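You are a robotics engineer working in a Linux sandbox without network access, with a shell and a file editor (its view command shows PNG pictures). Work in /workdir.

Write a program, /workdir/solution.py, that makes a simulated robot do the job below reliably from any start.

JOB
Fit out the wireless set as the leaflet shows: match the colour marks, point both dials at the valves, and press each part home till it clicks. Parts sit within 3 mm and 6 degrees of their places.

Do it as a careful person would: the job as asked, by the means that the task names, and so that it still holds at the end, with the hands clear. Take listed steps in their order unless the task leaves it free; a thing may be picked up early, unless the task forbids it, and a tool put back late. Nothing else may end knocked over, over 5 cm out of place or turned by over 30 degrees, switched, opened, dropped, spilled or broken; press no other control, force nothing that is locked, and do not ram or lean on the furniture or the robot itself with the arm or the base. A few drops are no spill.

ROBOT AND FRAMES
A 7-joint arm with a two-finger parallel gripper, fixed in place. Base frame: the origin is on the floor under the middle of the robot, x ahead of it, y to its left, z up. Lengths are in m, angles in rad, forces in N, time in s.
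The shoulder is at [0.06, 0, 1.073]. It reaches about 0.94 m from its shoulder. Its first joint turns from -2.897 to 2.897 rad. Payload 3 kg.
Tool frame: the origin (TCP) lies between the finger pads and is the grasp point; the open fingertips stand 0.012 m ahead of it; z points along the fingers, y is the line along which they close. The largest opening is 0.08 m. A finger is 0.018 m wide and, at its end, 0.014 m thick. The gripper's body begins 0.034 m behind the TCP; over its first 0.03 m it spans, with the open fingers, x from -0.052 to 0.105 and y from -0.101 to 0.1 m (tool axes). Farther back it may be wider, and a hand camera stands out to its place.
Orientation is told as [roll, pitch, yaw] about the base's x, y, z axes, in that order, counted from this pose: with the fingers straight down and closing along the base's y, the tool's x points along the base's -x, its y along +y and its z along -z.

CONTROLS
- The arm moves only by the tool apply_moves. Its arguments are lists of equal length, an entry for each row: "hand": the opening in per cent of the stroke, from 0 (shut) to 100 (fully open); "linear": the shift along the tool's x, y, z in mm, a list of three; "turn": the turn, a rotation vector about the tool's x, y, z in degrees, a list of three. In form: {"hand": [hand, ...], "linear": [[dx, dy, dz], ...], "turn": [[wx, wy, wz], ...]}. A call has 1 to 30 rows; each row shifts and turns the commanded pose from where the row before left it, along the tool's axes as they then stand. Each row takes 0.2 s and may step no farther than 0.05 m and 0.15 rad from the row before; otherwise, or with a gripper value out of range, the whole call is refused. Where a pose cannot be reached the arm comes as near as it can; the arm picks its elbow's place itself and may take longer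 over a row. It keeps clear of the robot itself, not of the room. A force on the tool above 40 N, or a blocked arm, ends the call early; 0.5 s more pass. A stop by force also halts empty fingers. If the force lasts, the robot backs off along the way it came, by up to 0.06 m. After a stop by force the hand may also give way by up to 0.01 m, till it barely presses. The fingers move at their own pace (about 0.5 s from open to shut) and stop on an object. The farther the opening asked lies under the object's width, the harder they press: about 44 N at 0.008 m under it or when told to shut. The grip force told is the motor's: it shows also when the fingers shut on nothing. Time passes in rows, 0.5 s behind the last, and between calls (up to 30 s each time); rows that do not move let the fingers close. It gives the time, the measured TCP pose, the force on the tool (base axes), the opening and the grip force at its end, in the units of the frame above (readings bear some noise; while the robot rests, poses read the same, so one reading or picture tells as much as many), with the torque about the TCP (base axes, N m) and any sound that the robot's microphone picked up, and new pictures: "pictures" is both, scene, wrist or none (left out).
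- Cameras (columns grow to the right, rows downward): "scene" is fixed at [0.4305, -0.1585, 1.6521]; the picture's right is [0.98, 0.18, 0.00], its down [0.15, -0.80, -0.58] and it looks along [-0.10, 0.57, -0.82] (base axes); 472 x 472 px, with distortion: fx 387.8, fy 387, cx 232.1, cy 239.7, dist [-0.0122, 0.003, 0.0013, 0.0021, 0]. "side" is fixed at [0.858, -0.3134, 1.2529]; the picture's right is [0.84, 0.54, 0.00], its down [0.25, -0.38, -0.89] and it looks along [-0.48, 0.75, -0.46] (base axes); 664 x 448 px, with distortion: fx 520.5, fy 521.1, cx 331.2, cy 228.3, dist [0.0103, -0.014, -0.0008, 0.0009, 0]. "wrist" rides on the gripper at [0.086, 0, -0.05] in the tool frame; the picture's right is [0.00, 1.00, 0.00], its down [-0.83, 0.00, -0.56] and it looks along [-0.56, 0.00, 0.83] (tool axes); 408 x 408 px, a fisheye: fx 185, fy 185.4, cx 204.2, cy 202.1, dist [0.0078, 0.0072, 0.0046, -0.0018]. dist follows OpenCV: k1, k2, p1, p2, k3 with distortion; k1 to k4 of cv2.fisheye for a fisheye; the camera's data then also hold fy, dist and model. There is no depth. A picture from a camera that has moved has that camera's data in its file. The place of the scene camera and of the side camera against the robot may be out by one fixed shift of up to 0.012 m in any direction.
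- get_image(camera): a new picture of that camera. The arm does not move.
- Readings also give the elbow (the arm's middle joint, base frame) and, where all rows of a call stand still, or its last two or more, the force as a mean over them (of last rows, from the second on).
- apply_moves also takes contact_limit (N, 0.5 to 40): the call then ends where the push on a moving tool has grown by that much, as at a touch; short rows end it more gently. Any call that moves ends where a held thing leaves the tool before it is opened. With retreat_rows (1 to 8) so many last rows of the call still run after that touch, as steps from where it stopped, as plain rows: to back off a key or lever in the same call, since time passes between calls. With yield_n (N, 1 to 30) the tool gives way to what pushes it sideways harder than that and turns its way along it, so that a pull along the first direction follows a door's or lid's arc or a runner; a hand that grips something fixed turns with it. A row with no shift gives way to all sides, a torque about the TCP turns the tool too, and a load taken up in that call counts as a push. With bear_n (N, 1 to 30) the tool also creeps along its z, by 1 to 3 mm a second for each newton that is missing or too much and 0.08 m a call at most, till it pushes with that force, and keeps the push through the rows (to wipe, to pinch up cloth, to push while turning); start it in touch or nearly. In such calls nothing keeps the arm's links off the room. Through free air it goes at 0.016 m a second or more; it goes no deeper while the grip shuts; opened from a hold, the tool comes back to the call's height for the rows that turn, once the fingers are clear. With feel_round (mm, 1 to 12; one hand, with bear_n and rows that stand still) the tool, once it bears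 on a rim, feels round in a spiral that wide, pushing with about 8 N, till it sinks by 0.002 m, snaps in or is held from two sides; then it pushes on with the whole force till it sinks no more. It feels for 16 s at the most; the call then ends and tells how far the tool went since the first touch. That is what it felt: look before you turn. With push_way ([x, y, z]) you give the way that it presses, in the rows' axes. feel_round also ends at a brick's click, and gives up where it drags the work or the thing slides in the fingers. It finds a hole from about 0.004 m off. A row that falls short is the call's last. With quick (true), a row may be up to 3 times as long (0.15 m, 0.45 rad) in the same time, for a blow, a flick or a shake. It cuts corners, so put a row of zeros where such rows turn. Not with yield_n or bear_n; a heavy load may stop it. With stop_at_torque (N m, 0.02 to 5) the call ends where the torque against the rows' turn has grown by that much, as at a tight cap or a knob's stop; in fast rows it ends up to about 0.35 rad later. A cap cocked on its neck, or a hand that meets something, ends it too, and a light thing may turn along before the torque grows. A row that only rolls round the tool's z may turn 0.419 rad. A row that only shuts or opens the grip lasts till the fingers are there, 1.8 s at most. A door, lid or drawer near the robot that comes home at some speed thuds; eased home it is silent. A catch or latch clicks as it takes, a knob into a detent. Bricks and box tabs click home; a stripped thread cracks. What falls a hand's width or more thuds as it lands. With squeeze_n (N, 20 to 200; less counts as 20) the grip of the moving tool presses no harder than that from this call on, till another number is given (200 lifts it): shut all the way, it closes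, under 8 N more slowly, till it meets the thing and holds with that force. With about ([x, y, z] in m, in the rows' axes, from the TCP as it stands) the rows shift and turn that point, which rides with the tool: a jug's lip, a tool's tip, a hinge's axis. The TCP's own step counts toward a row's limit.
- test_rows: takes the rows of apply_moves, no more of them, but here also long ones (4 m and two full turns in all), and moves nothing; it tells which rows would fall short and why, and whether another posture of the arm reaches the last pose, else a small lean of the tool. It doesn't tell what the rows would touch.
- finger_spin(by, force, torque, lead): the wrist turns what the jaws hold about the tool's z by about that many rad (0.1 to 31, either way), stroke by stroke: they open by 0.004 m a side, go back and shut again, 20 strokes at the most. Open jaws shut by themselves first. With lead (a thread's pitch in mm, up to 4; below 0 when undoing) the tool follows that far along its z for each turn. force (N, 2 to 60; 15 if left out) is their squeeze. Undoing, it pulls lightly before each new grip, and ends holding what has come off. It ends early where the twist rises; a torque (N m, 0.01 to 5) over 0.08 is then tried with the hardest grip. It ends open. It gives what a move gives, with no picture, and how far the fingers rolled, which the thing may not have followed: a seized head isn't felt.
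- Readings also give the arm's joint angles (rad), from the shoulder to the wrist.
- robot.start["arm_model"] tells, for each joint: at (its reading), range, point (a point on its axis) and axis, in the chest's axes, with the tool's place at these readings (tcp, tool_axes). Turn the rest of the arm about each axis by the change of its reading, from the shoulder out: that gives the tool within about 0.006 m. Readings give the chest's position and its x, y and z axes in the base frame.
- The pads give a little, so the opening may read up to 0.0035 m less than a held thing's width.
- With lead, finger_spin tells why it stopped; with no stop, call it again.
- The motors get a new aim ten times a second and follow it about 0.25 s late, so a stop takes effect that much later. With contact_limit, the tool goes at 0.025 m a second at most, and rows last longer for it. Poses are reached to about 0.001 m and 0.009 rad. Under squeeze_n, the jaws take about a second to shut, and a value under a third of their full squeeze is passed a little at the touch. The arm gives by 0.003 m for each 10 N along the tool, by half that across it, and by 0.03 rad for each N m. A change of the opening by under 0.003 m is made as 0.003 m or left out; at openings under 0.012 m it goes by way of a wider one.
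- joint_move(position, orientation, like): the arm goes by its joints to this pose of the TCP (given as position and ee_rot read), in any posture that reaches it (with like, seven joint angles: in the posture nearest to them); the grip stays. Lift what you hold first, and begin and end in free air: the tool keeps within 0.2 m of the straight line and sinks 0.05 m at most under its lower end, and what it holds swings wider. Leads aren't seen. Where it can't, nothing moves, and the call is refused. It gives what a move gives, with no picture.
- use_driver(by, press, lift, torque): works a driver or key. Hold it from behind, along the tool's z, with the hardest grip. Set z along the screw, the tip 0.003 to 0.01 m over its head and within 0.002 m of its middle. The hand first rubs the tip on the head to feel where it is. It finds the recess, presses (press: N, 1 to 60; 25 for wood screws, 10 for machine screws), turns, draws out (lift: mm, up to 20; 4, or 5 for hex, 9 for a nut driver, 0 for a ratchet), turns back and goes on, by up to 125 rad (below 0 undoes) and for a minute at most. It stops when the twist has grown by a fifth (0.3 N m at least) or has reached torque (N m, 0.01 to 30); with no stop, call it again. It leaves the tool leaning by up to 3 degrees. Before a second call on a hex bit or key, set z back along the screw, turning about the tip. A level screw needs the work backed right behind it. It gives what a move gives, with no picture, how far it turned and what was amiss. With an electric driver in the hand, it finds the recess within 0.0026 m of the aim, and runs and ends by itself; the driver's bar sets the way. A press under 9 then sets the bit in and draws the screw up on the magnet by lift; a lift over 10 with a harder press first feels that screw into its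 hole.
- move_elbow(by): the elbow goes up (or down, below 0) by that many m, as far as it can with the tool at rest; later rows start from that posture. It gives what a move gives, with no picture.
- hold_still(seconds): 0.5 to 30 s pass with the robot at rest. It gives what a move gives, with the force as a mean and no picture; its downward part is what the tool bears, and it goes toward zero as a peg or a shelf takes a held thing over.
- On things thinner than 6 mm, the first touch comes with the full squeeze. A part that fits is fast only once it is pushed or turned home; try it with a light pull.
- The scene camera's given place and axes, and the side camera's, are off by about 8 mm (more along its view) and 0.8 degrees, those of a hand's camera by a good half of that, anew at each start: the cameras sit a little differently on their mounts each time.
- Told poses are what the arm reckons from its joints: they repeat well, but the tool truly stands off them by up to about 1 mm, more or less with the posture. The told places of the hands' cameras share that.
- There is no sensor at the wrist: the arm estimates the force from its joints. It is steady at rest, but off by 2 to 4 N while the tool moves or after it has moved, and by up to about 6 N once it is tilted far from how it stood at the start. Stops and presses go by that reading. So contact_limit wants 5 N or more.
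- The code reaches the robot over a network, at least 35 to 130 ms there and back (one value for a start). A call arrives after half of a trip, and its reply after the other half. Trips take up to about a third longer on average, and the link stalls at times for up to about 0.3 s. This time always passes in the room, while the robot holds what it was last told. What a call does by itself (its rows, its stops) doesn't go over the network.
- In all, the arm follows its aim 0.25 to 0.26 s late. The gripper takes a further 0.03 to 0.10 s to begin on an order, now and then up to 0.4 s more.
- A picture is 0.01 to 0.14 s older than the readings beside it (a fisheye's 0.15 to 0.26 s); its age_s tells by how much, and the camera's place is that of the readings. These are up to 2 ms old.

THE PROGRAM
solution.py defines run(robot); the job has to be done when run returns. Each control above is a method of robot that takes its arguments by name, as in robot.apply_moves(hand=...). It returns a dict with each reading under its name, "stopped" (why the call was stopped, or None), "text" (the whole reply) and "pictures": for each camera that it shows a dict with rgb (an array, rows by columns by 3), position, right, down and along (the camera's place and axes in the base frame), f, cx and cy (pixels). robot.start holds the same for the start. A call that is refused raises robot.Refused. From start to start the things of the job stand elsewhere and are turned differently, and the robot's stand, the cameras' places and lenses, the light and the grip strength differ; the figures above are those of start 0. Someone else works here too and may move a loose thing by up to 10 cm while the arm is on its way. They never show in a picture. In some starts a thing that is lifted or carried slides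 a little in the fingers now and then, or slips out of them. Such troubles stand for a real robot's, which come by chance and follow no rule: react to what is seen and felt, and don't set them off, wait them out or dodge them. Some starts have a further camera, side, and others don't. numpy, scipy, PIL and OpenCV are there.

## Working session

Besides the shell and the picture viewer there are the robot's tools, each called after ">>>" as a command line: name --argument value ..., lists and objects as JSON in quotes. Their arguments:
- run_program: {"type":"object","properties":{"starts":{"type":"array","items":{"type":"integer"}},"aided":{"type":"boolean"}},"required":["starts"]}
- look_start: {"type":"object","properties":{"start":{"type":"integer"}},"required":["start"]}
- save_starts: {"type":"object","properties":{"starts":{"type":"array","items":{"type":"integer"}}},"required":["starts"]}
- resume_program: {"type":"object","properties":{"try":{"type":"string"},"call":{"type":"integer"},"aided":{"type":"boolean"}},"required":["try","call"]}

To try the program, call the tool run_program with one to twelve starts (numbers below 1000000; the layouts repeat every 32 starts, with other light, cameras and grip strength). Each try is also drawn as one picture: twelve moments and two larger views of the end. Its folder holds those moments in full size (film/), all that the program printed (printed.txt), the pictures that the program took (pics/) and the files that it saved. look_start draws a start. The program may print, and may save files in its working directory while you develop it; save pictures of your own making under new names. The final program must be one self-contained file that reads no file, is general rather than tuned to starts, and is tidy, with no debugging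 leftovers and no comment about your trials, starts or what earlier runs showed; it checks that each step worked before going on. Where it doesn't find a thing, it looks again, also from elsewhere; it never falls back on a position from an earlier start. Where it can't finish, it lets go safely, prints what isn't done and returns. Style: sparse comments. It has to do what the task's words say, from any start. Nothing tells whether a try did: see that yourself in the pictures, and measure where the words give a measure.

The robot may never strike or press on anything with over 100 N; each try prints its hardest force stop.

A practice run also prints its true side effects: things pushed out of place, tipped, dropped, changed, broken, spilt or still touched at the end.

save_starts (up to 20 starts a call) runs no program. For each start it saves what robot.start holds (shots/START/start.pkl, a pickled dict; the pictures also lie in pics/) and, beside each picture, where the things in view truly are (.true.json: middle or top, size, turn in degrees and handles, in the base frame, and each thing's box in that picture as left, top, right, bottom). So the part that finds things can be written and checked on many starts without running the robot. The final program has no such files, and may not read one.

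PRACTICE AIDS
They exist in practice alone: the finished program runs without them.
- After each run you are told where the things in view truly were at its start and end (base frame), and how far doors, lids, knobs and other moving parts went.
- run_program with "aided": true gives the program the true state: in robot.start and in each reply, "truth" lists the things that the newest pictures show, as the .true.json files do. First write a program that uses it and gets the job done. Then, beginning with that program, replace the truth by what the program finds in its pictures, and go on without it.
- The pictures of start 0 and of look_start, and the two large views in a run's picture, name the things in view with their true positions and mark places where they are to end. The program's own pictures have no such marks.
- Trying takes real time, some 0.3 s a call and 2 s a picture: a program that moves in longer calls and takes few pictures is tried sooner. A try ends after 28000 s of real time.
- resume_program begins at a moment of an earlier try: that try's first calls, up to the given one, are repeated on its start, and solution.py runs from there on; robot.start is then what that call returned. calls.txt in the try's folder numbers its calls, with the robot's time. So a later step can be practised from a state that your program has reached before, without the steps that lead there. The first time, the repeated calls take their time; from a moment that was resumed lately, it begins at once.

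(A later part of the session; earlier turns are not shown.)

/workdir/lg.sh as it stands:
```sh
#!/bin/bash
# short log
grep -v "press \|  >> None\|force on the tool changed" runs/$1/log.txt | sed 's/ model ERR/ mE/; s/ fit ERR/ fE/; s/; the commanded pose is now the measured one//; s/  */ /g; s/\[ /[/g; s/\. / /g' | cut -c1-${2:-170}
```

>>> run_program --starts '[82,91,93,86,67,68,69,70,71,72,73,74]' --aided true

```text
start 82: the program ran to its end; ended at 1115 s after 715 calls; force stops 0; side effects: none; picture: runs/031_start82/film.png
truly, at the start (base frame, m): silver valve middle [0.569, 0.49, 0.758], turned -129.0 degrees; blue valve middle [0.739, 0.237, 0.758], turned 167.0 degrees; silver valve middle [0.638, 0.32, 0.791], turned -75.0 degrees; orange valve middle [0.861, 0.359, 0.758], turned 50.0 degrees; silver valve middle [0.484, 0.243, 0.758], turned 80.0 degrees; red coil middle [0.764, -0.407, 0.748], turned 1.0 degrees; yellow coil middle [0.484, 0.016, 0.748], turned 23.0 degrees; green coil middle [0.493, -0.249, 0.748], turned 51.0 degrees; crystal detector middle [0.801, -0.342, 0.748], turned -54.0 degrees; white link plug middle [0.767, -0.258, 0.748], turned 161.0 degrees; white link plug middle [0.671, -0.417, 0.748], turned -116.0 degrees; tuning dial middle [0.486, 0.138, 0.752], turned -133.0 degrees; tuning dial middle [0.585, 0.076, 0.752], turned -92.0 degrees; small cream knob middle [0.56, -0.026, 0.75], turned -62.0 degrees; small cream knob middle [0.499, -0.091, 0.75], turned 19.0 degrees; small cream knob middle [0.565, -0.107, 0.75], turned 94.0 degrees
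truly, at the end (base frame, m): silver valve middle [0.83, 0.104, 0.824], turned 108.0 degrees; blue valve middle [0.83, 0.042, 0.824], turned -98.0 degrees; silver valve middle [0.83, -0.144, 0.824], turned -147.0 degrees; orange valve middle [0.83, -0.082, 0.824], turned -167.0 degrees; silver valve middle [0.83, -0.02, 0.824], turned -24.0 degrees; red coil middle [0.764, 0.102, 0.815], turned 90.0 degrees; yellow coil middle [0.764, 0.048, 0.817], turned 90.0 degrees; green coil middle [0.764, -0.006, 0.819], turned 89.0 degrees; crystal detector middle [0.764, -0.058, 0.803], turned -90.0 degrees; white link plug middle [0.764, -0.104, 0.8], turned -90.0 degrees; white link plug middle [0.764, -0.148, 0.8], turned -90.0 degrees; tuning dial middle [0.692, -0.138, 0.794], turned -90.0 degrees; tuning dial middle [0.692, 0.098, 0.794], turned -90.0 degrees; small cream knob middle [0.692, -0.02, 0.793], turned -109.0 degrees; small cream knob middle [0.692, -0.07, 0.793], turned -9.0 degrees; small cream knob middle [0.692, 0.03, 0.793], turned 101.0 degrees
All parts clicked home.

start 91: the program ran to its end; ended at 1084 s after 735 calls; force stops 0; side effects: none; picture: runs/031_start91/film.png
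truly, at the start (base frame, m): silver valve middle [0.155, 0.722, 0.758], turned 148.0 degrees; blue valve middle [0.332, 0.621, 0.791], turned -45.0 degrees; silver valve middle [0.439, 0.772, 0.758], turned 44.0 degrees; orange valve middle [0.311, 0.811, 0.758], turned 94.0 degrees; silver valve middle [0.134, 0.538, 0.758], turned -80.0 degrees; red coil middle [0.742, 0.4, 0.748], turned -115.0 degrees; yellow coil middle [0.754, 0.176, 0.748], turned 40.0 degrees; green coil middle [0.641, 0.084, 0.748], turned -18.0 degrees; crystal detector middle [0.79, 0.244, 0.748], turned -48.0 degrees; white link plug middle [0.498, 0.16, 0.748], turned 163.0 degrees; white link plug middle [0.453, 0.358, 0.748], turned 165.0 degrees; tuning dial middle [0.273, 0.374, 0.752], turned -127.0 degrees; tuning dial middle [0.368, 0.447, 0.752], turned -43.0 degrees; small cream knob middle [0.338, 0.532, 0.75], turned 102.0 degrees; small cream knob middle [0.495, 0.293, 0.75], turned 71.0 degrees; small cream knob middle [0.579, 0.121, 0.75], turned 5.0 degrees
truly, at the end (base frame, m): silver valve middle [0.602, 0.574, 0.824], turned 128.0 degrees; blue valve middle [0.558, 0.617, 0.824], turned 112.0 degrees; silver valve middle [0.514, 0.661, 0.824], turned -149.0 degrees; orange valve middle [0.645, 0.529, 0.824], turned -73.0 degrees; silver valve middle [0.689, 0.485, 0.824], turned -123.0 degrees; red coil middle [0.468, 0.612, 0.815], turned -46.0 degrees; yellow coil middle [0.506, 0.574, 0.817], turned -45.0 degrees; green coil middle [0.545, 0.536, 0.819], turned -46.0 degrees; crystal detector middle [0.581, 0.499, 0.803], turned -45.0 degrees; white link plug middle [0.614, 0.467, 0.8], turned -45.0 degrees; white link plug middle [0.645, 0.435, 0.8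], turned -45.0 degrees; tuning dial middle [0.587, 0.392, 0.794], turned -45.0 degrees; tuning dial middle [0.42, 0.559, 0.794], turned -45.0 degrees; small cream knob middle [0.539, 0.44, 0.793], turned -169.0 degrees; small cream knob middle [0.504, 0.475, 0.793], turned 76.0 degrees; small cream knob middle [0.468, 0.51, 0.793], turned 50.0 degrees
All parts clicked home.

start 93: the program ran to its end; ended at 893 s after 589 calls; force stops 0; side effects: none; picture: runs/031_start93/film.png
truly, at the start (base frame, m): silver valve middle [0.518, 0.352, 0.791], turned -82.0 degrees; blue valve middle [0.603, 0.265, 0.791], turned -82.0 degrees; silver valve middle [0.594, 0.33, 0.791], turned -82.0 degrees; orange valve middle [0.837, 0.317, 0.758], turned -71.0 degrees; silver valve middle [0.449, 0.296, 0.758], turned 141.0 degrees; red coil middle [0.612, -0.373, 0.748], turned -17.0 degrees; yellow coil middle [0.376, -0.252, 0.748], turned -137.0 degrees; green coil middle [0.749, -0.233, 0.748], turned 64.0 degrees; crystal detector middle [0.424, -0.1, 0.748], turned 89.0 degrees; white link plug middle [0.47, -0.244, 0.748], turned 22.0 degrees; white link plug middle [0.434, -0.382, 0.748], turned -100.0 degrees; tuning dial middle [0.547, 0.102, 0.752], turned -76.0 degrees; tuning dial middle [0.466, 0.122, 0.752], turned -82.0 degrees; small cream knob middle [0.539, 0.003, 0.75], turned 7.0 degrees; small cream knob middle [0.536, -0.055, 0.75], turned -37.0 degrees; small cream knob middle [0.74, -0.351, 0.75], turned -12.0 degrees
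truly, at the end (base frame, m): silver valve middle [0.779, 0.154, 0.824], turned 89.0 degrees; blue valve middle [0.78, 0.092, 0.824], turned -174.0 degrees; silver valve middle [0.78, 0.03, 0.824], turned 99.0 degrees; orange valve middle [0.78, -0.033, 0.824], turned -154.0 degrees; silver valve middle [0.78, -0.093, 0.824], turned -154.0 degrees; red coil middle [0.714, 0.152, 0.815], turned -90.0 degrees; yellow coil middle [0.714, 0.098, 0.817], turned 91.0 degrees; green coil middle [0.714, 0.044, 0.819], turned 90.0 degrees; crystal detector middle [0.714, -0.008, 0.803], turned -91.0 degrees; white link plug middle [0.714, -0.098, 0.8], turned -89.0 degrees; white link plug middle [0.714, -0.054, 0.8], turned -91.0 degrees; tuning dial middle [0.642, -0.088, 0.794], turned -90.0 degrees; tuning dial middle [0.642, 0.148, 0.794], turned -90.0 degrees; small cream knob middle [0.642, -0.02, 0.793], turned -41.0 degrees; small cream knob middle [0.642, 0.03, 0.793], turned 46.0 degrees; small cream knob middle [0.642, 0.08, 0.793], turned -6.0 degrees
All parts clicked home.

start 86: the program ran to its end; ended at 1002 s after 675 calls; force stops 0; side effects: none; picture: runs/031_start86/film.png
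truly, at the start (base frame, m): silver valve middle [0.195, 0.698, 0.791], turned -43.0 degrees; blue valve middle [0.317, 0.684, 0.791], turned -43.0 degrees; silver valve middle [0.303, 0.817, 0.758], turned 144.0 degrees; orange valve middle [0.22, 0.774, 0.791], turned -43.0 degrees; silver valve middle [0.244, 0.654, 0.791], turned -43.0 degrees; red coil middle [0.85, 0.376, 0.748], turned 68.0 degrees; yellow coil middle [0.688, 0.433, 0.748], turned 151.0 degrees; green coil middle [0.52, 0.39, 0.748], turned -35.0 degrees; crystal detector middle [0.437, 0.434, 0.748], turned 76.0 degrees; white link plug middle [0.603, 0.186, 0.748], turned 56.0 degrees; white link plug middle [0.74, 0.375, 0.748], turned 34.0 degrees; tuning dial middle [0.345, 0.579, 0.752], turned -45.0 degrees; tuning dial middle [0.244, 0.526, 0.752], turned 142.0 degrees; small cream knob middle [0.349, 0.746, 0.75], turned -29.0 degrees; small cream knob middle [0.389, 0.47, 0.75], turned -119.0 degrees; small cream knob middle [0.414, 0.343, 0.75], turned 51.0 degrees
truly, at the end (base frame, m): silver valve middle [0.601, 0.643, 0.824], turned 1.0 degrees; blue valve middle [0.557, 0.687, 0.824], turned -82.0 degrees; silver valve middle [0.689, 0.556, 0.824], turned -91.0 degrees; orange valve middle [0.645, 0.6, 0.824], turned -105.0 degrees; silver valve middle [0.514, 0.731, 0.824], turned -145.0 degrees; red coil middle [0.468, 0.683, 0.815], turned -45.0 degrees; yellow coil middle [0.506, 0.645, 0.817], turned -45.0 degrees; green coil middle [0.545, 0.607, 0.819], turned -45.0 degrees; crystal detector middle [0.581, 0.57, 0.803], turned -45.0 degrees; white link plug middle [0.614, 0.537, 0.8], turned -45.0 degrees; white link plug middle [0.645, 0.506, 0.8], turned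 -45.0 degrees; tuning dial middle [0.587, 0.462, 0.794], turned -45.0 degrees; tuning dial middle [0.42, 0.629, 0.794], turned -45.0 degrees; small cream knob middle [0.468, 0.581, 0.793], turned -148.0 degrees; small cream knob middle [0.539, 0.51, 0.793], turned 178.0 degrees; small cream knob middle [0.504, 0.546, 0.793], turned 93.0 degrees
All parts clicked home.

start 67: the program ran to its end; ended at 937 s after 650 calls; force stops 0; side effects: none; picture: runs/031_start67/film.png
truly, at the start (base frame, m): silver valve middle [0.552, 0.403, 0.791], turned -90.0 degrees; blue valve middle [0.624, 0.304, 0.791], turned -90.0 degrees; silver valve middle [0.785, 0.383, 0.758], turned 58.0 degrees; orange valve middle [0.58, 0.491, 0.758], turned 94.0 degrees; silver valve middle [0.552, 0.337, 0.791], turned -90.0 degrees; red coil middle [0.357, -0.169, 0.748], turned 67.0 degrees; yellow coil middle [0.753, -0.28, 0.748], turned 91.0 degrees; green coil middle [0.479, -0.131, 0.748], turned 1.0 degrees; crystal detector middle [0.645, -0.311, 0.748], turned 145.0 degrees; white link plug middle [0.552, -0.144, 0.765], turned -90.0 degrees; white link plug middle [0.72, -0.151, 0.748], turned 8.0 degrees; tuning dial middle [0.474, 0.264, 0.752], turned -10.0 degrees; tuning dial middle [0.438, 0.182, 0.752], turned 66.0 degrees; small cream knob middle [0.529, 0.023, 0.75], turned 148.0 degrees; small cream knob middle [0.525, -0.046, 0.75], turned -23.0 degrees; small cream knob middle [0.471, 0.076, 0.75], turned 38.0 degrees
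truly, at the end (base frame, m): silver valve middle [0.781, 0.08, 0.824], turned -32.0 degrees; blue valve middle [0.78, 0.142, 0.824], turned -33.0 degrees; silver valve middle [0.78, 0.204, 0.824], turned 130.0 degrees; orange valve middle [0.78, 0.018, 0.824], turned -162.0 degrees; silver valve middle [0.78, -0.044, 0.824], turned 151.0 degrees; red coil middle [0.714, 0.202, 0.815], turned 90.0 degrees; yellow coil middle [0.714, 0.148, 0.817], turned 89.0 degrees; green coil middle [0.714, 0.094, 0.819], turned 91.0 degrees; crystal detector middle [0.714, 0.042, 0.803], turned -90.0 degrees; white link plug middle [0.714, -0.004, 0.8], turned -90.0 degrees; white link plug middle [0.714, -0.048, 0.8], turned -90.0 degrees; tuning dial middle [0.642, -0.038, 0.794], turned -90.0 degrees; tuning dial middle [0.642, 0.198, 0.794], turned -90.0 degrees; small cream knob middle [0.642, 0.08, 0.793], turned -177.0 degrees; small cream knob middle [0.642, 0.13, 0.793], turned 31.0 degrees; small cream knob middle [0.642, 0.03, 0.793], turned 68.0 degrees
All parts clicked home.

start 68: the program ran to its end; ended at 777 s after 521 calls; force stops 0; side effects: none; picture: runs/031_start68/film.png
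truly, at the start (base frame, m): silver valve middle [0.494, 0.475, 0.758], turned 55.0 degrees; blue valve middle [0.712, 0.398, 0.791], turned -108.0 degrees; silver valve middle [0.732, 0.461, 0.791], turned -108.0 degrees; orange valve middle [0.752, 0.524, 0.791], turned -108.0 degrees; silver valve middle [0.653, 0.452, 0.791], turned -108.0 degrees; red coil middle [0.786, -0.075, 0.748], turned 85.0 degrees; yellow coil middle [0.551, -0.037, 0.748], turned 81.0 degrees; green coil middle [0.845, -0.184, 0.748], turned -139.0 degrees; crystal detector middle [0.533, 0.103, 0.748], turned 77.0 degrees; white link plug middle [0.441, 0.134, 0.748], turned 114.0 degrees; white link plug middle [0.466, -0.122, 0.748], turned 24.0 degrees; tuning dial middle [0.468, 0.249, 0.752], turned 144.0 degrees; tuning dial middle [0.572, 0.215, 0.752], turned -53.0 degrees; small cream knob middle [0.569, 0.313, 0.75], turned 21.0 degrees; small cream knob middle [0.518, -0.186, 0.75], turned -177.0 degrees; small cream knob middle [0.537, -0.099, 0.75], turned 33.0 degrees
truly, at the end (base frame, m): silver valve middle [0.83, 0.304, 0.824], turned 152.0 degrees; blue valve middle [0.831, 0.242, 0.824], turned -105.0 degrees; silver valve middle [0.83, 0.18, 0.824], turned 180.0 degrees; orange valve middle [0.83, 0.118, 0.824], turned 168.0 degrees; silver valve middle [0.83, 0.056, 0.824], turned -113.0 degrees; red coil middle [0.764, 0.302, 0.815], turned -91.0 degrees; yellow coil middle [0.764, 0.248, 0.817], turned -90.0 degrees; green coil middle [0.764, 0.194, 0.819], turned -91.0 degrees; crystal detector middle [0.764, 0.142, 0.803], turned -90.0 degrees; white link plug middle [0.764, 0.096, 0.8], turned -90.0 degrees; white link plug middle [0.764, 0.052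, 0.8], turned -90.0 degrees; tuning dial middle [0.692, 0.062, 0.794], turned -86.0 degrees; tuning dial middle [0.692, 0.298, 0.794], turned -90.0 degrees; small cream knob middle [0.692, 0.23, 0.793], turned 1.0 degrees; small cream knob middle [0.692, 0.18, 0.793], turned -112.0 degrees; small cream knob middle [0.692, 0.13, 0.793], turned 36.0 degrees
All parts clicked home.

start 69: the program ran to its end; ended at 936 s after 638 calls; force stops 0; side effects: none; picture: runs/031_start69/film.png
truly, at the start (base frame, m): silver valve middle [0.602, 0.353, 0.791], turned -90.0 degrees; blue valve middle [0.739, 0.306, 0.758], turned 73.0 degrees; silver valve middle [0.674, 0.32, 0.791], turned -90.0 degrees; orange valve middle [0.824, 0.254, 0.758], turned -177.0 degrees; silver valve middle [0.401, 0.209, 0.758], turned 147.0 degrees; red coil middle [0.512, -0.17, 0.748], turned -170.0 degrees; yellow coil middle [0.623, -0.098, 0.748], turned 27.0 degrees; green coil middle [0.459, -0.268, 0.748], turned -86.0 degrees; crystal detector middle [0.572, -0.409, 0.748], turned -63.0 degrees; white link plug middle [0.825, -0.314, 0.748], turned 106.0 degrees; white link plug middle [0.576, 0.018, 0.748], turned -20.0 degrees; tuning dial middle [0.576, 0.168, 0.752], turned -88.0 degrees; tuning dial middle [0.557, 0.088, 0.752], turned -176.0 degrees; small cream knob middle [0.771, -0.286, 0.75], turned 122.0 degrees; small cream knob middle [0.573, -0.076, 0.75], turned -24.0 degrees; small cream knob middle [0.491, 0.081, 0.75], turned -17.0 degrees
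truly, at the end (base frame, m): silver valve middle [0.83, -0.094, 0.824], turned -75.0 degrees; blue valve middle [0.83, 0.092, 0.824], turned 111.0 degrees; silver valve middle [0.83, 0.03, 0.824], turned 108.0 degrees; orange valve middle [0.83, -0.032, 0.824], turned -155.0 degrees; silver valve middle [0.831, 0.154, 0.824], turned 95.0 degrees; red coil middle [0.764, 0.152, 0.815], turned 89.0 degrees; yellow coil middle [0.764, 0.098, 0.817], turned -90.0 degrees; green coil middle [0.764, 0.044, 0.819], turned -90.0 degrees; crystal detector middle [0.764, -0.008, 0.803], turned 90.0 degrees; white link plug middle [0.764, -0.098, 0.8], turned -91.0 degrees; white link plug middle [0.764, -0.054, 0.8], turned -90.0 degrees; tuning dial middle [0.692, 0.148, 0.794], turned -90.0 degrees; tuning dial middle [0.692, -0.088, 0.794], turned -90.0 degrees; small cream knob middle [0.692, 0.08, 0.793], turned 179.0 degrees; small cream knob middle [0.692, -0.02, 0.793], turned -60.0 degrees; small cream knob middle [0.692, 0.03, 0.793], turned 22.0 degrees
All parts clicked home.

start 70: the program ran to its end; ended at 970 s after 650 calls; force stops 0; side effects: none; picture: runs/031_start70/film.png
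truly, at the start (base frame, m): silver valve middle [0.449, 0.459, 0.758], turned -89.0 degrees; blue valve middle [0.649, 0.384, 0.791], turned -81.0 degrees; silver valve middle [0.639, 0.449, 0.791], turned -81.0 degrees; orange valve middle [0.628, 0.514, 0.791], turned -81.0 degrees; silver valve middle [0.511, 0.308, 0.758], turned 108.0 degrees; red coil middle [0.763, -0.097, 0.748], turned -96.0 degrees; yellow coil middle [0.479, -0.131, 0.748], turned 83.0 degrees; green coil middle [0.762, -0.204, 0.748], turned 20.0 degrees; crystal detector middle [0.538, 0.083, 0.748], turned -177.0 degrees; white link plug middle [0.488, 0.052, 0.748], turned 27.0 degrees; white link plug middle [0.372, -0.234, 0.748], turned 10.0 degrees; tuning dial middle [0.401, 0.166, 0.752], turned -23.0 degrees; tuning dial middle [0.508, 0.218, 0.752], turned -112.0 degrees; small cream knob middle [0.706, -0.117, 0.75], turned -44.0 degrees; small cream knob middle [0.45, 0.376, 0.75], turned -74.0 degrees; small cream knob middle [0.517, 0.148, 0.75], turned -159.0 degrees
truly, at the end (base frame, m): silver valve middle [0.78, 0.13, 0.824], turned 144.0 degrees; blue valve middle [0.781, 0.191, 0.824], turned -36.0 degrees; silver valve middle [0.781, 0.006, 0.824], turned -30.0 degrees; orange valve middle [0.78, 0.068, 0.824], turned 127.0 degrees; silver valve middle [0.78, 0.254, 0.824], turned 127.0 degrees; red coil middle [0.714, 0.252, 0.815], turned 90.0 degrees; yellow coil middle [0.714, 0.198, 0.817], turned 89.0 degrees; green coil middle [0.714, 0.144, 0.819], turned 90.0 degrees; crystal detector middle [0.714, 0.092, 0.803], turned 90.0 degrees; white link plug middle [0.714, 0.002, 0.8], turned -90.0 degrees; white link plug middle [0.714, 0.046, 0.8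], turned -90.0 degrees; tuning dial middle [0.642, 0.012, 0.794], turned -89.0 degrees; tuning dial middle [0.642, 0.248, 0.794], turned -90.0 degrees; small cream knob middle [0.642, 0.08, 0.793], turned 12.0 degrees; small cream knob middle [0.642, 0.18, 0.793], turned -117.0 degrees; small cream knob middle [0.642, 0.13, 0.793], turned -167.0 degrees
All parts clicked home.

start 71: the program ran to its end; ended at 892 s after 577 calls; force stops 0; side effects: none; picture: runs/031_start71/film.png
truly, at the start (base frame, m): silver valve middle [0.131, 0.676, 0.791], turned -44.0 degrees; blue valve middle [0.44, 0.788, 0.758], turned 55.0 degrees; silver valve middle [0.205, 0.704, 0.791], turned -44.0 degrees; orange valve middle [0.292, 0.831, 0.758], turned -120.0 degrees; silver valve middle [0.178, 0.63, 0.791], turned -44.0 degrees; red coil middle [0.342, 0.361, 0.748], turned 2.0 degrees; yellow coil middle [0.714, 0.399, 0.748], turned -122.0 degrees; green coil middle [0.782, 0.342, 0.748], turned -27.0 degrees; crystal detector middle [0.488, 0.203, 0.748], turned 131.0 degrees; white link plug middle [0.284, 0.444, 0.748], turned 152.0 degrees; white link plug middle [0.4, 0.303, 0.748], turned 158.0 degrees; tuning dial middle [0.297, 0.553, 0.752], turned -42.0 degrees; tuning dial middle [0.431, 0.405, 0.752], turned 20.0 degrees; small cream knob middle [0.218, 0.537, 0.75], turned 62.0 degrees; small cream knob middle [0.485, 0.332, 0.75], turned 38.0 degrees; small cream knob middle [0.584, 0.11, 0.75], turned -154.0 degrees
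truly, at the end (base frame, m): silver valve middle [0.566, 0.608, 0.824], turned -2.0 degrees; blue valve middle [0.522, 0.652, 0.824], turned -56.0 degrees; silver valve middle [0.653, 0.52, 0.824], turned 126.0 degrees; orange valve middle [0.609, 0.564, 0.824], turned -84.0 degrees; silver valve middle [0.478, 0.696, 0.824], turned 75.0 degrees; red coil middle [0.433, 0.648, 0.815], turned -45.0 degrees; yellow coil middle [0.471, 0.61, 0.817], turned -45.0 degrees; green coil middle [0.509, 0.571, 0.819], turned -45.0 degrees; crystal detector middle [0.546, 0.535, 0.803], turned 135.0 degrees; white link plug middle [0.61, 0.471, 0.8], turned -45.0 degrees; white link plug middle [0.578, 0.502, 0.8], turned -45.0 degrees; tuning dial middle [0.385, 0.594, 0.794], turned -45.0 degrees; tuning dial middle [0.552, 0.427, 0.794], turned -45.0 degrees; small cream knob middle [0.433, 0.546, 0.793], turned -14.0 degrees; small cream knob middle [0.468, 0.511, 0.793], turned 125.0 degrees; small cream knob middle [0.503, 0.475, 0.793], turned -119.0 degrees
All parts clicked home.

start 72: the program ran to its end; ended at 964 s after 624 calls; force stops 0; side effects: none; picture: runs/031_start72/film.png
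truly, at the start (base frame, m): silver valve middle [0.447, 0.514, 0.758], turned 169.0 degrees; blue valve middle [0.624, 0.404, 0.791], turned -90.0 degrees; silver valve middle [0.624, 0.47, 0.791], turned -90.0 degrees; orange valve middle [0.563, 0.58, 0.764], turned 137.0 degrees; silver valve middle [0.486, 0.424, 0.763], turned -178.0 degrees; red coil middle [0.556, 0.032, 0.748], turned -152.0 degrees; yellow coil middle [0.748, -0.162, 0.748], turned 118.0 degrees; green coil middle [0.452, 0.064, 0.748], turned -140.0 degrees; crystal detector middle [0.437, 0.222, 0.748], turned 97.0 degrees; white link plug middle [0.641, -0.223, 0.748], turned -38.0 degrees; white link plug middle [0.469, -0.167, 0.748], turned 164.0 degrees; tuning dial middle [0.389, 0.281, 0.752], turned -10.0 degrees; tuning dial middle [0.466, 0.317, 0.752], turned -91.0 degrees; small cream knob middle [0.549, 0.318, 0.75], turned -106.0 degrees; small cream knob middle [0.727, -0.068, 0.75], turned -96.0 degrees; small cream knob middle [0.492, -0.101, 0.75], turned 131.0 degrees
truly, at the end (base frame, m): silver valve middle [0.78, 0.18, 0.824], turned 17.0 degrees; blue valve middle [0.78, 0.242, 0.824], turned 60.0 degrees; silver valve middle [0.78, 0.056, 0.824], turned 140.0 degrees; orange valve middle [0.78, 0.119, 0.824], turned -147.0 degrees; silver valve middle [0.78, 0.304, 0.824], turned 144.0 degrees; red coil middle [0.714, 0.302, 0.815], turned -90.0 degrees; yellow coil middle [0.714, 0.248, 0.817], turned -90.0 degrees; green coil middle [0.714, 0.194, 0.819], turned -90.0 degrees; crystal detector middle [0.714, 0.142, 0.803], turned -90.0 degrees; white link plug middle [0.714, 0.052, 0.8], turned -90.0 degrees; white link plug middle [0.714, 0.096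, 0.8], turned -90.0 degrees; tuning dial middle [0.642, 0.062, 0.794], turned -90.0 degrees; tuning dial middle [0.642, 0.298, 0.794], turned -90.0 degrees; small cream knob middle [0.642, 0.18, 0.793], turned 44.0 degrees; small cream knob middle [0.642, 0.23, 0.793], turned -60.0 degrees; small cream knob middle [0.642, 0.13, 0.793], turned 173.0 degrees
All parts clicked home.

start 73: the program ran to its end; ended at 1396 s after 842 calls; force stops 0; side effects: none; picture: runs/031_start73/film.png
truly, at the start (base frame, m): silver valve middle [0.552, 0.453, 0.791], turned -90.0 degrees; blue valve middle [0.822, 0.432, 0.758], turned 24.0 degrees; silver valve middle [0.624, 0.42, 0.791], turned -90.0 degrees; orange valve middle [0.699, 0.492, 0.758], turned -34.0 degrees; silver valve middle [0.552, 0.387, 0.791], turned -90.0 degrees; red coil middle [0.451, -0.203, 0.748], turned 15.0 degrees; yellow coil middle [0.796, -0.103, 0.748], turned -86.0 degrees; green coil middle [0.408, -0.091, 0.748], turned -43.0 degrees; crystal detector middle [0.501, -0.124, 0.748], turned -10.0 degrees; white link plug middle [0.643, -0.266, 0.748], turned -100.0 degrees; white link plug middle [0.709, -0.163, 0.748], turned 93.0 degrees; tuning dial middle [0.408, 0.289, 0.752], turned 94.0 degrees; tuning dial middle [0.522, 0.273, 0.752], turned 12.0 degrees; small cream knob middle [0.46, 0.148, 0.75], turned 161.0 degrees; small cream knob middle [0.434, -0.269, 0.75], turned 78.0 degrees; small cream knob middle [0.528, 0.159, 0.75], turned -142.0 degrees
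truly, at the end (base frame, m): silver valve middle [0.78, 0.006, 0.824], turned 150.0 degrees; blue valve middle [0.781, 0.192, 0.824], turned -90.0 degrees; silver valve middle [0.78, 0.255, 0.824], turned 149.0 degrees; orange valve middle [0.78, 0.069, 0.824], turned -146.0 degrees; silver valve middle [0.783, 0.13, 0.824], turned -119.0 degrees; red coil middle [0.715, 0.252, 0.815], turned 90.0 degrees; yellow coil middle [0.714, 0.198, 0.817], turned 90.0 degrees; green coil middle [0.714, 0.144, 0.819], turned 90.0 degrees; crystal detector middle [0.714, 0.092, 0.803], turned -91.0 degrees; white link plug middle [0.714, 0.046, 0.8], turned -90.0 degrees; white link plug middle [0.714, 0.002, 0.8], turned -90.0 degrees; tuning dial middle [0.642, 0.012, 0.794], turned -89.0 degrees; tuning dial middle [0.643, 0.248, 0.794], turned -88.0 degrees; small cream knob middle [0.642, 0.18, 0.793], turned 180.0 degrees; small cream knob middle [0.642, 0.13, 0.793], turned -167.0 degrees; small cream knob middle [0.642, 0.08, 0.793], turned -149.0 degrees
While fitting the dial: the held thing left the tool; the commanded pose is now the measured one
While fitting the green coil: it did not go into its socket
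While fitting the green coil: a part slipped out of the hand
While fitting the green coil: a part slipped out of the hand
All parts clicked home.

start 74: the program ran to its end; ended at 1067 s after 711 calls; force stops 0; side effects: none; picture: runs/031_start74/film.png
truly, at the start (base frame, m): silver valve middle [0.202, 0.685, 0.763], turned 178.0 degrees; blue valve middle [0.368, 0.585, 0.791], turned -45.0 degrees; silver valve middle [0.409, 0.684, 0.758], turned 162.0 degrees; orange valve middle [0.394, 0.772, 0.758], turned -85.0 degrees; silver valve middle [0.293, 0.558, 0.791], turned -45.0 degrees; red coil middle [0.846, 0.341, 0.759], turned -126.0 degrees; yellow coil middle [0.616, 0.033, 0.748], turned -154.0 degrees; green coil middle [0.733, 0.238, 0.784], turned -45.0 degrees; crystal detector middle [0.841, 0.297, 0.748], turned 116.0 degrees; white link plug middle [0.587, 0.259, 0.748], turned 143.0 degrees; white link plug middle [0.579, 0.173, 0.748], turned -38.0 degrees; tuning dial middle [0.408, 0.319, 0.752], turned -22.0 degrees; tuning dial middle [0.381, 0.457, 0.752], turned -28.0 degrees; small cream knob middle [0.505, 0.263, 0.75], turned -15.0 degrees; small cream knob middle [0.333, 0.407, 0.75], turned -56.0 degrees; small cream knob middle [0.844, 0.185, 0.75], turned -75.0 degrees
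truly, at the end (base frame, m): silver valve middle [0.55, 0.626, 0.824], turned 137.0 degrees; blue valve middle [0.594, 0.582, 0.824], turned 106.0 degrees; silver valve middle [0.637, 0.538, 0.824], turned -124.0 degrees; orange valve middle [0.68, 0.494, 0.824], turned -81.0 degrees; silver valve middle [0.725, 0.451, 0.824], turned 113.0 degrees; red coil middle [0.503, 0.577, 0.815], turned 135.0 degrees; yellow coil middle [0.542, 0.539, 0.817], turned 135.0 degrees; green coil middle [0.58, 0.501, 0.819], turned 135.0 degrees; crystal detector middle [0.617, 0.464, 0.803], turned -46.0 degrees; white link plug middle [0.68, 0.4, 0.8], turned -45.0 degrees; white link plug middle [0.649, 0.431, 0.8], turned -45.0 degrees; tuning dial middle [0.455, 0.523, 0.794], turned -45.0 degrees; tuning dial middle [0.622, 0.356, 0.794], turned -45.0 degrees; small cream knob middle [0.503, 0.475, 0.793], turned -6.0 degrees; small cream knob middle [0.539, 0.44, 0.793], turned -117.0 degrees; small cream knob middle [0.574, 0.404, 0.793], turned 129.0 degrees
All parts clicked home.
```

```bash
cd /workdir; ls; wc -l src/*.py; ./lg.sh 031_start68 200 | tail -80
```

```text
__pycache__
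ba.py
both.sh
build.py
cal4.npy
cam0.py
dev.py
devtail.py
dials.pkl
dialset.pkl
dumps.py
e1.py
e2.py
e3.py
e4.py
e5.py
ed.py
fitset.py
hand.pkl
lg.sh
mont.py
mount4.pkl
pics
runs
sets.pkl
shots
solution.py
src
src_024
st.py
start0
sv.py
t1.py
t10.py
t11.py
t12.py
t13.py
t14.py
t15.py
t16.py
t2.py
t20.py
t21.py
t22.py
t3.py
t30.py
t31.py
t32.py
t33.py
t34.py
t35.py
t36.py
t4.py
t40.py
t41.py
t42.py
t43.py
t44.py
t45.py
t46.py
t47.py
t48.py
t49.py
t5.py
t50.py
t51.py
t52.py
t53.py
t54.py
t55.py
t56.py
t57.py
t58.py
t59.py
t6.py
t60.py
t61.py
t62.py
t63.py
t7.py
t8.py
t9.py
tr.py
v
xa.py
xb.py
xf.py
xl.py
   104 src/a_base.py
   150 src/b_shape.py
   157 src/c_model.py
   245 src/d_view.py
   394 src/e_find.py
   190 src/f_arm.py
   399 src/g_plan.py
    98 src/h_bench.py
   487 src/i_job.py
  2224 total
 162 855 PLAN fit detector [83 -227 8.] -> [38 5.] c0.4 (az-12 ln49 cam+49) (az-0 ln41 cam-41)
 167 867 recheck detector 0.9 0.9 moved [0.4 1 0 ] 0.97 ERR [0.5 0.3 0.3] tilt 90/89
 172 876 gripped 33.5 34.0 [0.5 0.7 -0.3] [1 0.8 -0.1]
 177 908 align detector 0.95 d [-0.5 0.3 -0.6] [-0.3 -0.2 -0.1] set 0.58 [0.1 1.5 0.4] mE [-0.2 0.9 0 ] tilt 0/1 fE [-0.4 0.8 0.8] tilt 0/1
 182 931 try 1.29 [-3.5 -0.3 10 ]
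 186 943 PLAN fit link [51 -316 8.] -> [84 5.] c0.2 (az23 ln45 cam+45) (az-0 ln45 cam-45)
 191 956 recheck link 0.94 0.94 moved [0.3 0.1 0 ] 0.39 ERR [0.1 0.9 -0 ] tilt 90/90
 196 964 gripped 33.2 34.0 [-0.2 -0.4 0.7] [0 0.4 0.4]
 201 987 align link 0.86 d [-0.5 0.2 -0.3] [-0.3 -0.4 0.2] set 0.54 [0 0.2 0.4] mE [0.4 0.2 0.4] tilt 0/1 fE [0.2 0.4 0.9] tilt 1/1
 206 1004 try 0.98 [-3.3 1.6 10.9]
 212 1020 PLAN fit link [305 -298 8.] -> [128 5.] c0.2 (az-66 ln45 cam+45) (az-0 ln45 cam-45)
 217 1031 recheck link 0.97 0.97 moved [0.8 -0 0 ] 0.04 ERR [1.1 0 -0 ] tilt 90/90
 220 1036 gripped 33.2 34.0 [0.2 0.3 -0.1] [-0.2 -1.5 2.9]
 225 1058 align link 0.94 d [-0.5 0.1 -0.2] [-0.1 -0.4 0.1] set 0.55 [0.2 0.5 0.3] mE [-0.3 0.1 -0.1] tilt 0/0 fE [-0.3 0.2 0.4] tilt 1/0
 229 1070 try 1.18 [-4.7 0.5 10.4]
 234 1082 PLAN fit red [267 26 8.] -> [-122 5.] c1.3 (az-3 ln30 cam-30) (az0 ln60 cam+60)
 242 1102 inspect red 0.72 0.9 moved [0.3 0.7 0 ] 0.81 ERR [-0.4 0.1 -0 ] tilt 90/90
 242 1103 PLAN fit red [266 26 8.] -> [-122 5.] c1.3 (az-4 ln30 cam-30) (az0 ln60 cam+60)
 246 1112 recheck red 0.94 0.94 moved [0 1.1 0 ] 0.31 ERR [-0.3 1.2 -0 ] tilt 90/90
 249 1119 gripped 40.9 42.0 [0.4 -0 0.1] [0.6 -0.8 2.7]
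 252 1128 refused [-0.3 0.8 0 1.3 0.5 1.2 -2 ] [0.2 0.8 -0 1.4 1.2 1.1 1.1] it found no way there; nothing moved
 255 1152 align red 0.8 d [0.3 -0.1 0.5] [0.1 0 0 ] set 0.9 [-0.2 1 0 ] mE [-0.4 0.5 -0.6] tilt 0/0 fE [-0.5 1.1 -0.6] tilt 0/0
 261 1178 try -0.11 [-1.2 -1.7 13.2]
 266 1197 PLAN stage yellow [229 -210 8.] -> [-174 -287.] c6.3 (az81 ln20 cam+20) (az165 ln20 cam+20)
 271 1215 recheck yellow 0.84 0.84 moved [0.5 -0.3 -0 ] 0.05 ERR [0.4 -0.1 -0 ] tilt 90/90
 276 1227 gripped 56.7 57.95 [0.8 -0.4 -0.4] [-0.7 -2 1.2]
 281 1246 put [0.7 -0.4 0.5] [0.6 0.8 2.9]
 283 1251 PLAN fit yellow [-174 -287 8.] -> [-68 5.] c1.7 (az75 ln35 cam-35) (az0 ln55 cam+55)
 291 1271 inspect yellow 0.74 0.79 moved [-2 1.6 0 ] 1.97 ERR [0.1 -0.4 -0 ] tilt 90/90
 291 1272 PLAN fit yellow [-175 -289 8.] -> [-68 5.] c1.7 (az77 ln35 cam-35) (az0 ln55 cam+55)
 295 1287 recheck yellow 0.95 0.95 moved [-1.4 0.3 0 ] 0.1 ERR [-1.3 -0.2 -0 ] tilt 90/90
 300 1298 gripped 45.0 46.0 [-0.6 -0.9 -0.1] [0.2 -0.3 1.7]
 305 1336 align yellow 0.73 d [-0.2 -0 -0.5] [-0.1 0 0.1] set 0.8 [0 0.8 0.2] mE [-0.2 0.7 -0.7] tilt 0/0 fE [-0.2 0.1 -0.6] tilt 0/0
 311 1360 try -0.33 [-1.5 -1 12.4]
 317 1380 PLAN stage green [356 95 8.] -> [-168 -292.] c5.5 (az-50 ln30 cam+30) (az-150 ln30 cam+30)
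 324 1405 recheck green 0.91 0.91 moved [0.3 -0 0 ] 0.62 ERR [-0.1 0 -0 ] tilt 90/90
 328 1416 gripped 49.0 49.75 [-0.2 0 -0.4] [-0.5 -1.9 2.4]
 333 1444 put [0.2 -0.3 0.1] [0.2 -3.2 3.9]
 335 1449 PLAN fit green [-168 -292 8.] -> [-14 5.] c1.6 (az30 ln30 cam-30) (az0 ln60 cam+60)
 343 1465 inspect green 0.73 0.92 moved [0.4 -0.5 0 ] 0.13 ERR [-0.1 -0.2 -0 ] tilt 90/90
 343 1466 PLAN fit green [-168 -291 8.] -> [-14 5.] c1.6 (az30 ln30 cam-30) (az0 ln60 cam+60)
 348 1481 recheck green 0.91 0.91 moved [-0.6 1.2 0 ] 0.08 ERR [-0.7 1 -0 ] tilt 90/90
 353 1493 gripped 49.0 50.0 [0.5 0.4 -0.6] [0.2 0.6 1.5]
 358 1522 align green 0.99 d [0 0 -0.1] [-0 0 -0.] set 0.78 [0.6 1 0.2] mE [1.1 0 -0 ] tilt 0/4 fE [1.1 -0 0.1] tilt 0/4
 360 1531 try 12.27 [-2.7 -2.8 12.6]
 361 1545 >> stopped in row 1: it sank and bears again, or is held from two sides ['heard: snap'] [0.1 -1 1.8] w 49.0
 361 1545 felt [0.6 -1 -0.6] [0.1 -1 1.8]
 364 1555 PLAN fit silver [-271 -106 65.] -> [124 71.] c0.0 (az115 ln0 cam+0) (az-61 ln0 cam+0)
 372 1582 inspect silver 0.5 0.73 moved [-0.3 1.1 0 ] 0.08 ERR [0.7 0.5 0 ] tilt 0/0
 372 1586 PLAN fit silver [-273 -107 65.] -> [124 71.] c0.0 (az-26 ln0 cam-0) (az-61 ln0 cam+0)
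 377 1603 recheck silver 0.74 0.74 moved [0.6 -0.5 0 ] 0.19 ERR [1.3 0 0.1] tilt 0/0
 382 1611 gripped 37.8 40.0 [0.2 0.4 0.9] [-1.3 -0.7 2.3]
 387 1626 align silver 0.78 d [0.4 -0.1 -0.1] [0.1 0.3 0 ] set 0.79 [0.5 0.4 0.4] mE [1.3 0.5 -0.3] tilt 0/1 fE [1.2 0.5 -0.2] tilt 0/1
 392 1642 try 4.32 [-2.7 -2 10 ]
 398 1665 PLAN fit orange [-345 -7 65.] -> [62 71.] c1.2 (az-50 ln30 cam+30) (az-135 ln30 cam+30)
 406 1685 inspect orange 0.68 0.85 moved [-0.6 1.1 -0 ] 0.07 ERR [0.8 1.5 0 ] tilt 0/0
 406 1686 PLAN fit orange [-346 -8 65.] -> [62 71.] c1.2 (az-50 ln30 cam+30) (az-135 ln30 cam+30)
 411 1703 recheck orange 0.82 0.82 moved [-0.3 -0.2 -0 ] 0.13 ERR [0.5 1.3 0 ] tilt 0/0
 414 1710 gripped 38.1 40.0 [-0.3 -0.1 0.1] [0.4 -1.1 1.7]
 419 1728 align orange 0.86 d [-0.4 0.1 -1.2] [-0.1 0.4 -0 ] set 0.64 [0.3 0.1 0 ] mE [1.4 -0.5 -0.5] tilt 0/0 fE [0.4 0.4 0.4] tilt 1/0
 422 1743 try 7.84 [0.7 -2.9 10 ]
 428 1763 PLAN fit silver [-281 -28 66.] -> [0 71.] c0.4 (az-47 ln10 cam-10) (az-120 ln10 cam-10)
 433 1778 recheck silver 0.86 0.86 moved [-0.2 0.5 0 ] 0.05 ERR [-0.1 0.3 1.8] tilt 0/0
 438 1788 gripped 37.8 40.0 [-0.4 0.8 0.6] [1 -1.1 3.7]
 443 1805 align silver 0.85 d [-0.1 -0.2 -0 ] [0.3 -0.1 -0.1] set 0.73 [0.7 0.5 0.1] mE [0 -0.5 1.6] tilt 0/1 fE [0 -0.6 1.6] tilt 0/1
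 449 1827 try 6.21 [-0.7 0.2 10 ]
 454 1842 PLAN fit blue [-218 -48 67.] -> [-62 71.] c0.0 (az-142 ln30 cam+30) (az-135 ln30 cam+30)
 462 1864 inspect blue 0.61 0.9 moved [1.3 0.3 -2.9] 0.36 ERR [1.1 0.2 -0.5] tilt 0/0
 462 1864 PLAN fit blue [-218 -47 64.] -> [-62 71.] c0.0 (az-137 ln30 cam+30) (az-135 ln30 cam+30)
 466 1881 recheck blue 0.8 0.8 moved [-1.1 0.4 0 ] 0.2 ERR [0 0.6 -0.5] tilt 1/0
 469 1892 gripped 38.1 40.0 [0.1 -0.1 -0.1] [1 -1.6 2.2]
 474 1909 align blue 0.74 d [0 -0.4 -0.9] [0.2 0.7 0.1] set 0.6 [-0.1 0.4 -0.1] mE [0.4 -0.2 -1.7] tilt 0/1 fE [-0.1 0.6 -0.9] tilt 1/1
 478 1925 try 6.72 [-0.3 -0.8 10 ]
 484 1944 PLAN fit silver [-298 -279 19.] -> [-124 71.] c0.1 (az-104 ln49 cam+49) (az-135 ln35 cam-35)
 489 1955 recheck silver 0.92 0.92 moved [0.4 -0.3 -0 ] 0.01 ERR [0.7 -0.3 -0 ] tilt 84/84
 494 1963 gripped 38.1 40.0 [0.5 -0.3 0.1] [2.3 -3.1 2.6]
 499 1986 align silver 0.82 d [-0.3 0.3 -0.7] [-0.2 0.1 0.1] set 0.7 [0.3 -0.2 0 ] mE [1.1 -0.5 0.6] tilt 0/0 fE [1.1 -0.4 1.3] tilt 0/0
 505 2008 try 6.47 [-1.1 -1.9 12.4]
 521 2061 review kno 0.98 [-0.2 -0.2 -0 ] kno 0.98 [-0.3 0 0.1] kno 0.97 [-0.1 0.2 0 ] dia 0.89 [0.1 -0 0.1] ptr -3 dia 0.80 [0 0.6 0.5] ptr 9 det 0.83 [0.2 0.1 0.5] lin 0.95 [0.4 -0.2 -0.5] lin 0.93 
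 521 2061 DONE 16 troubles 0
```

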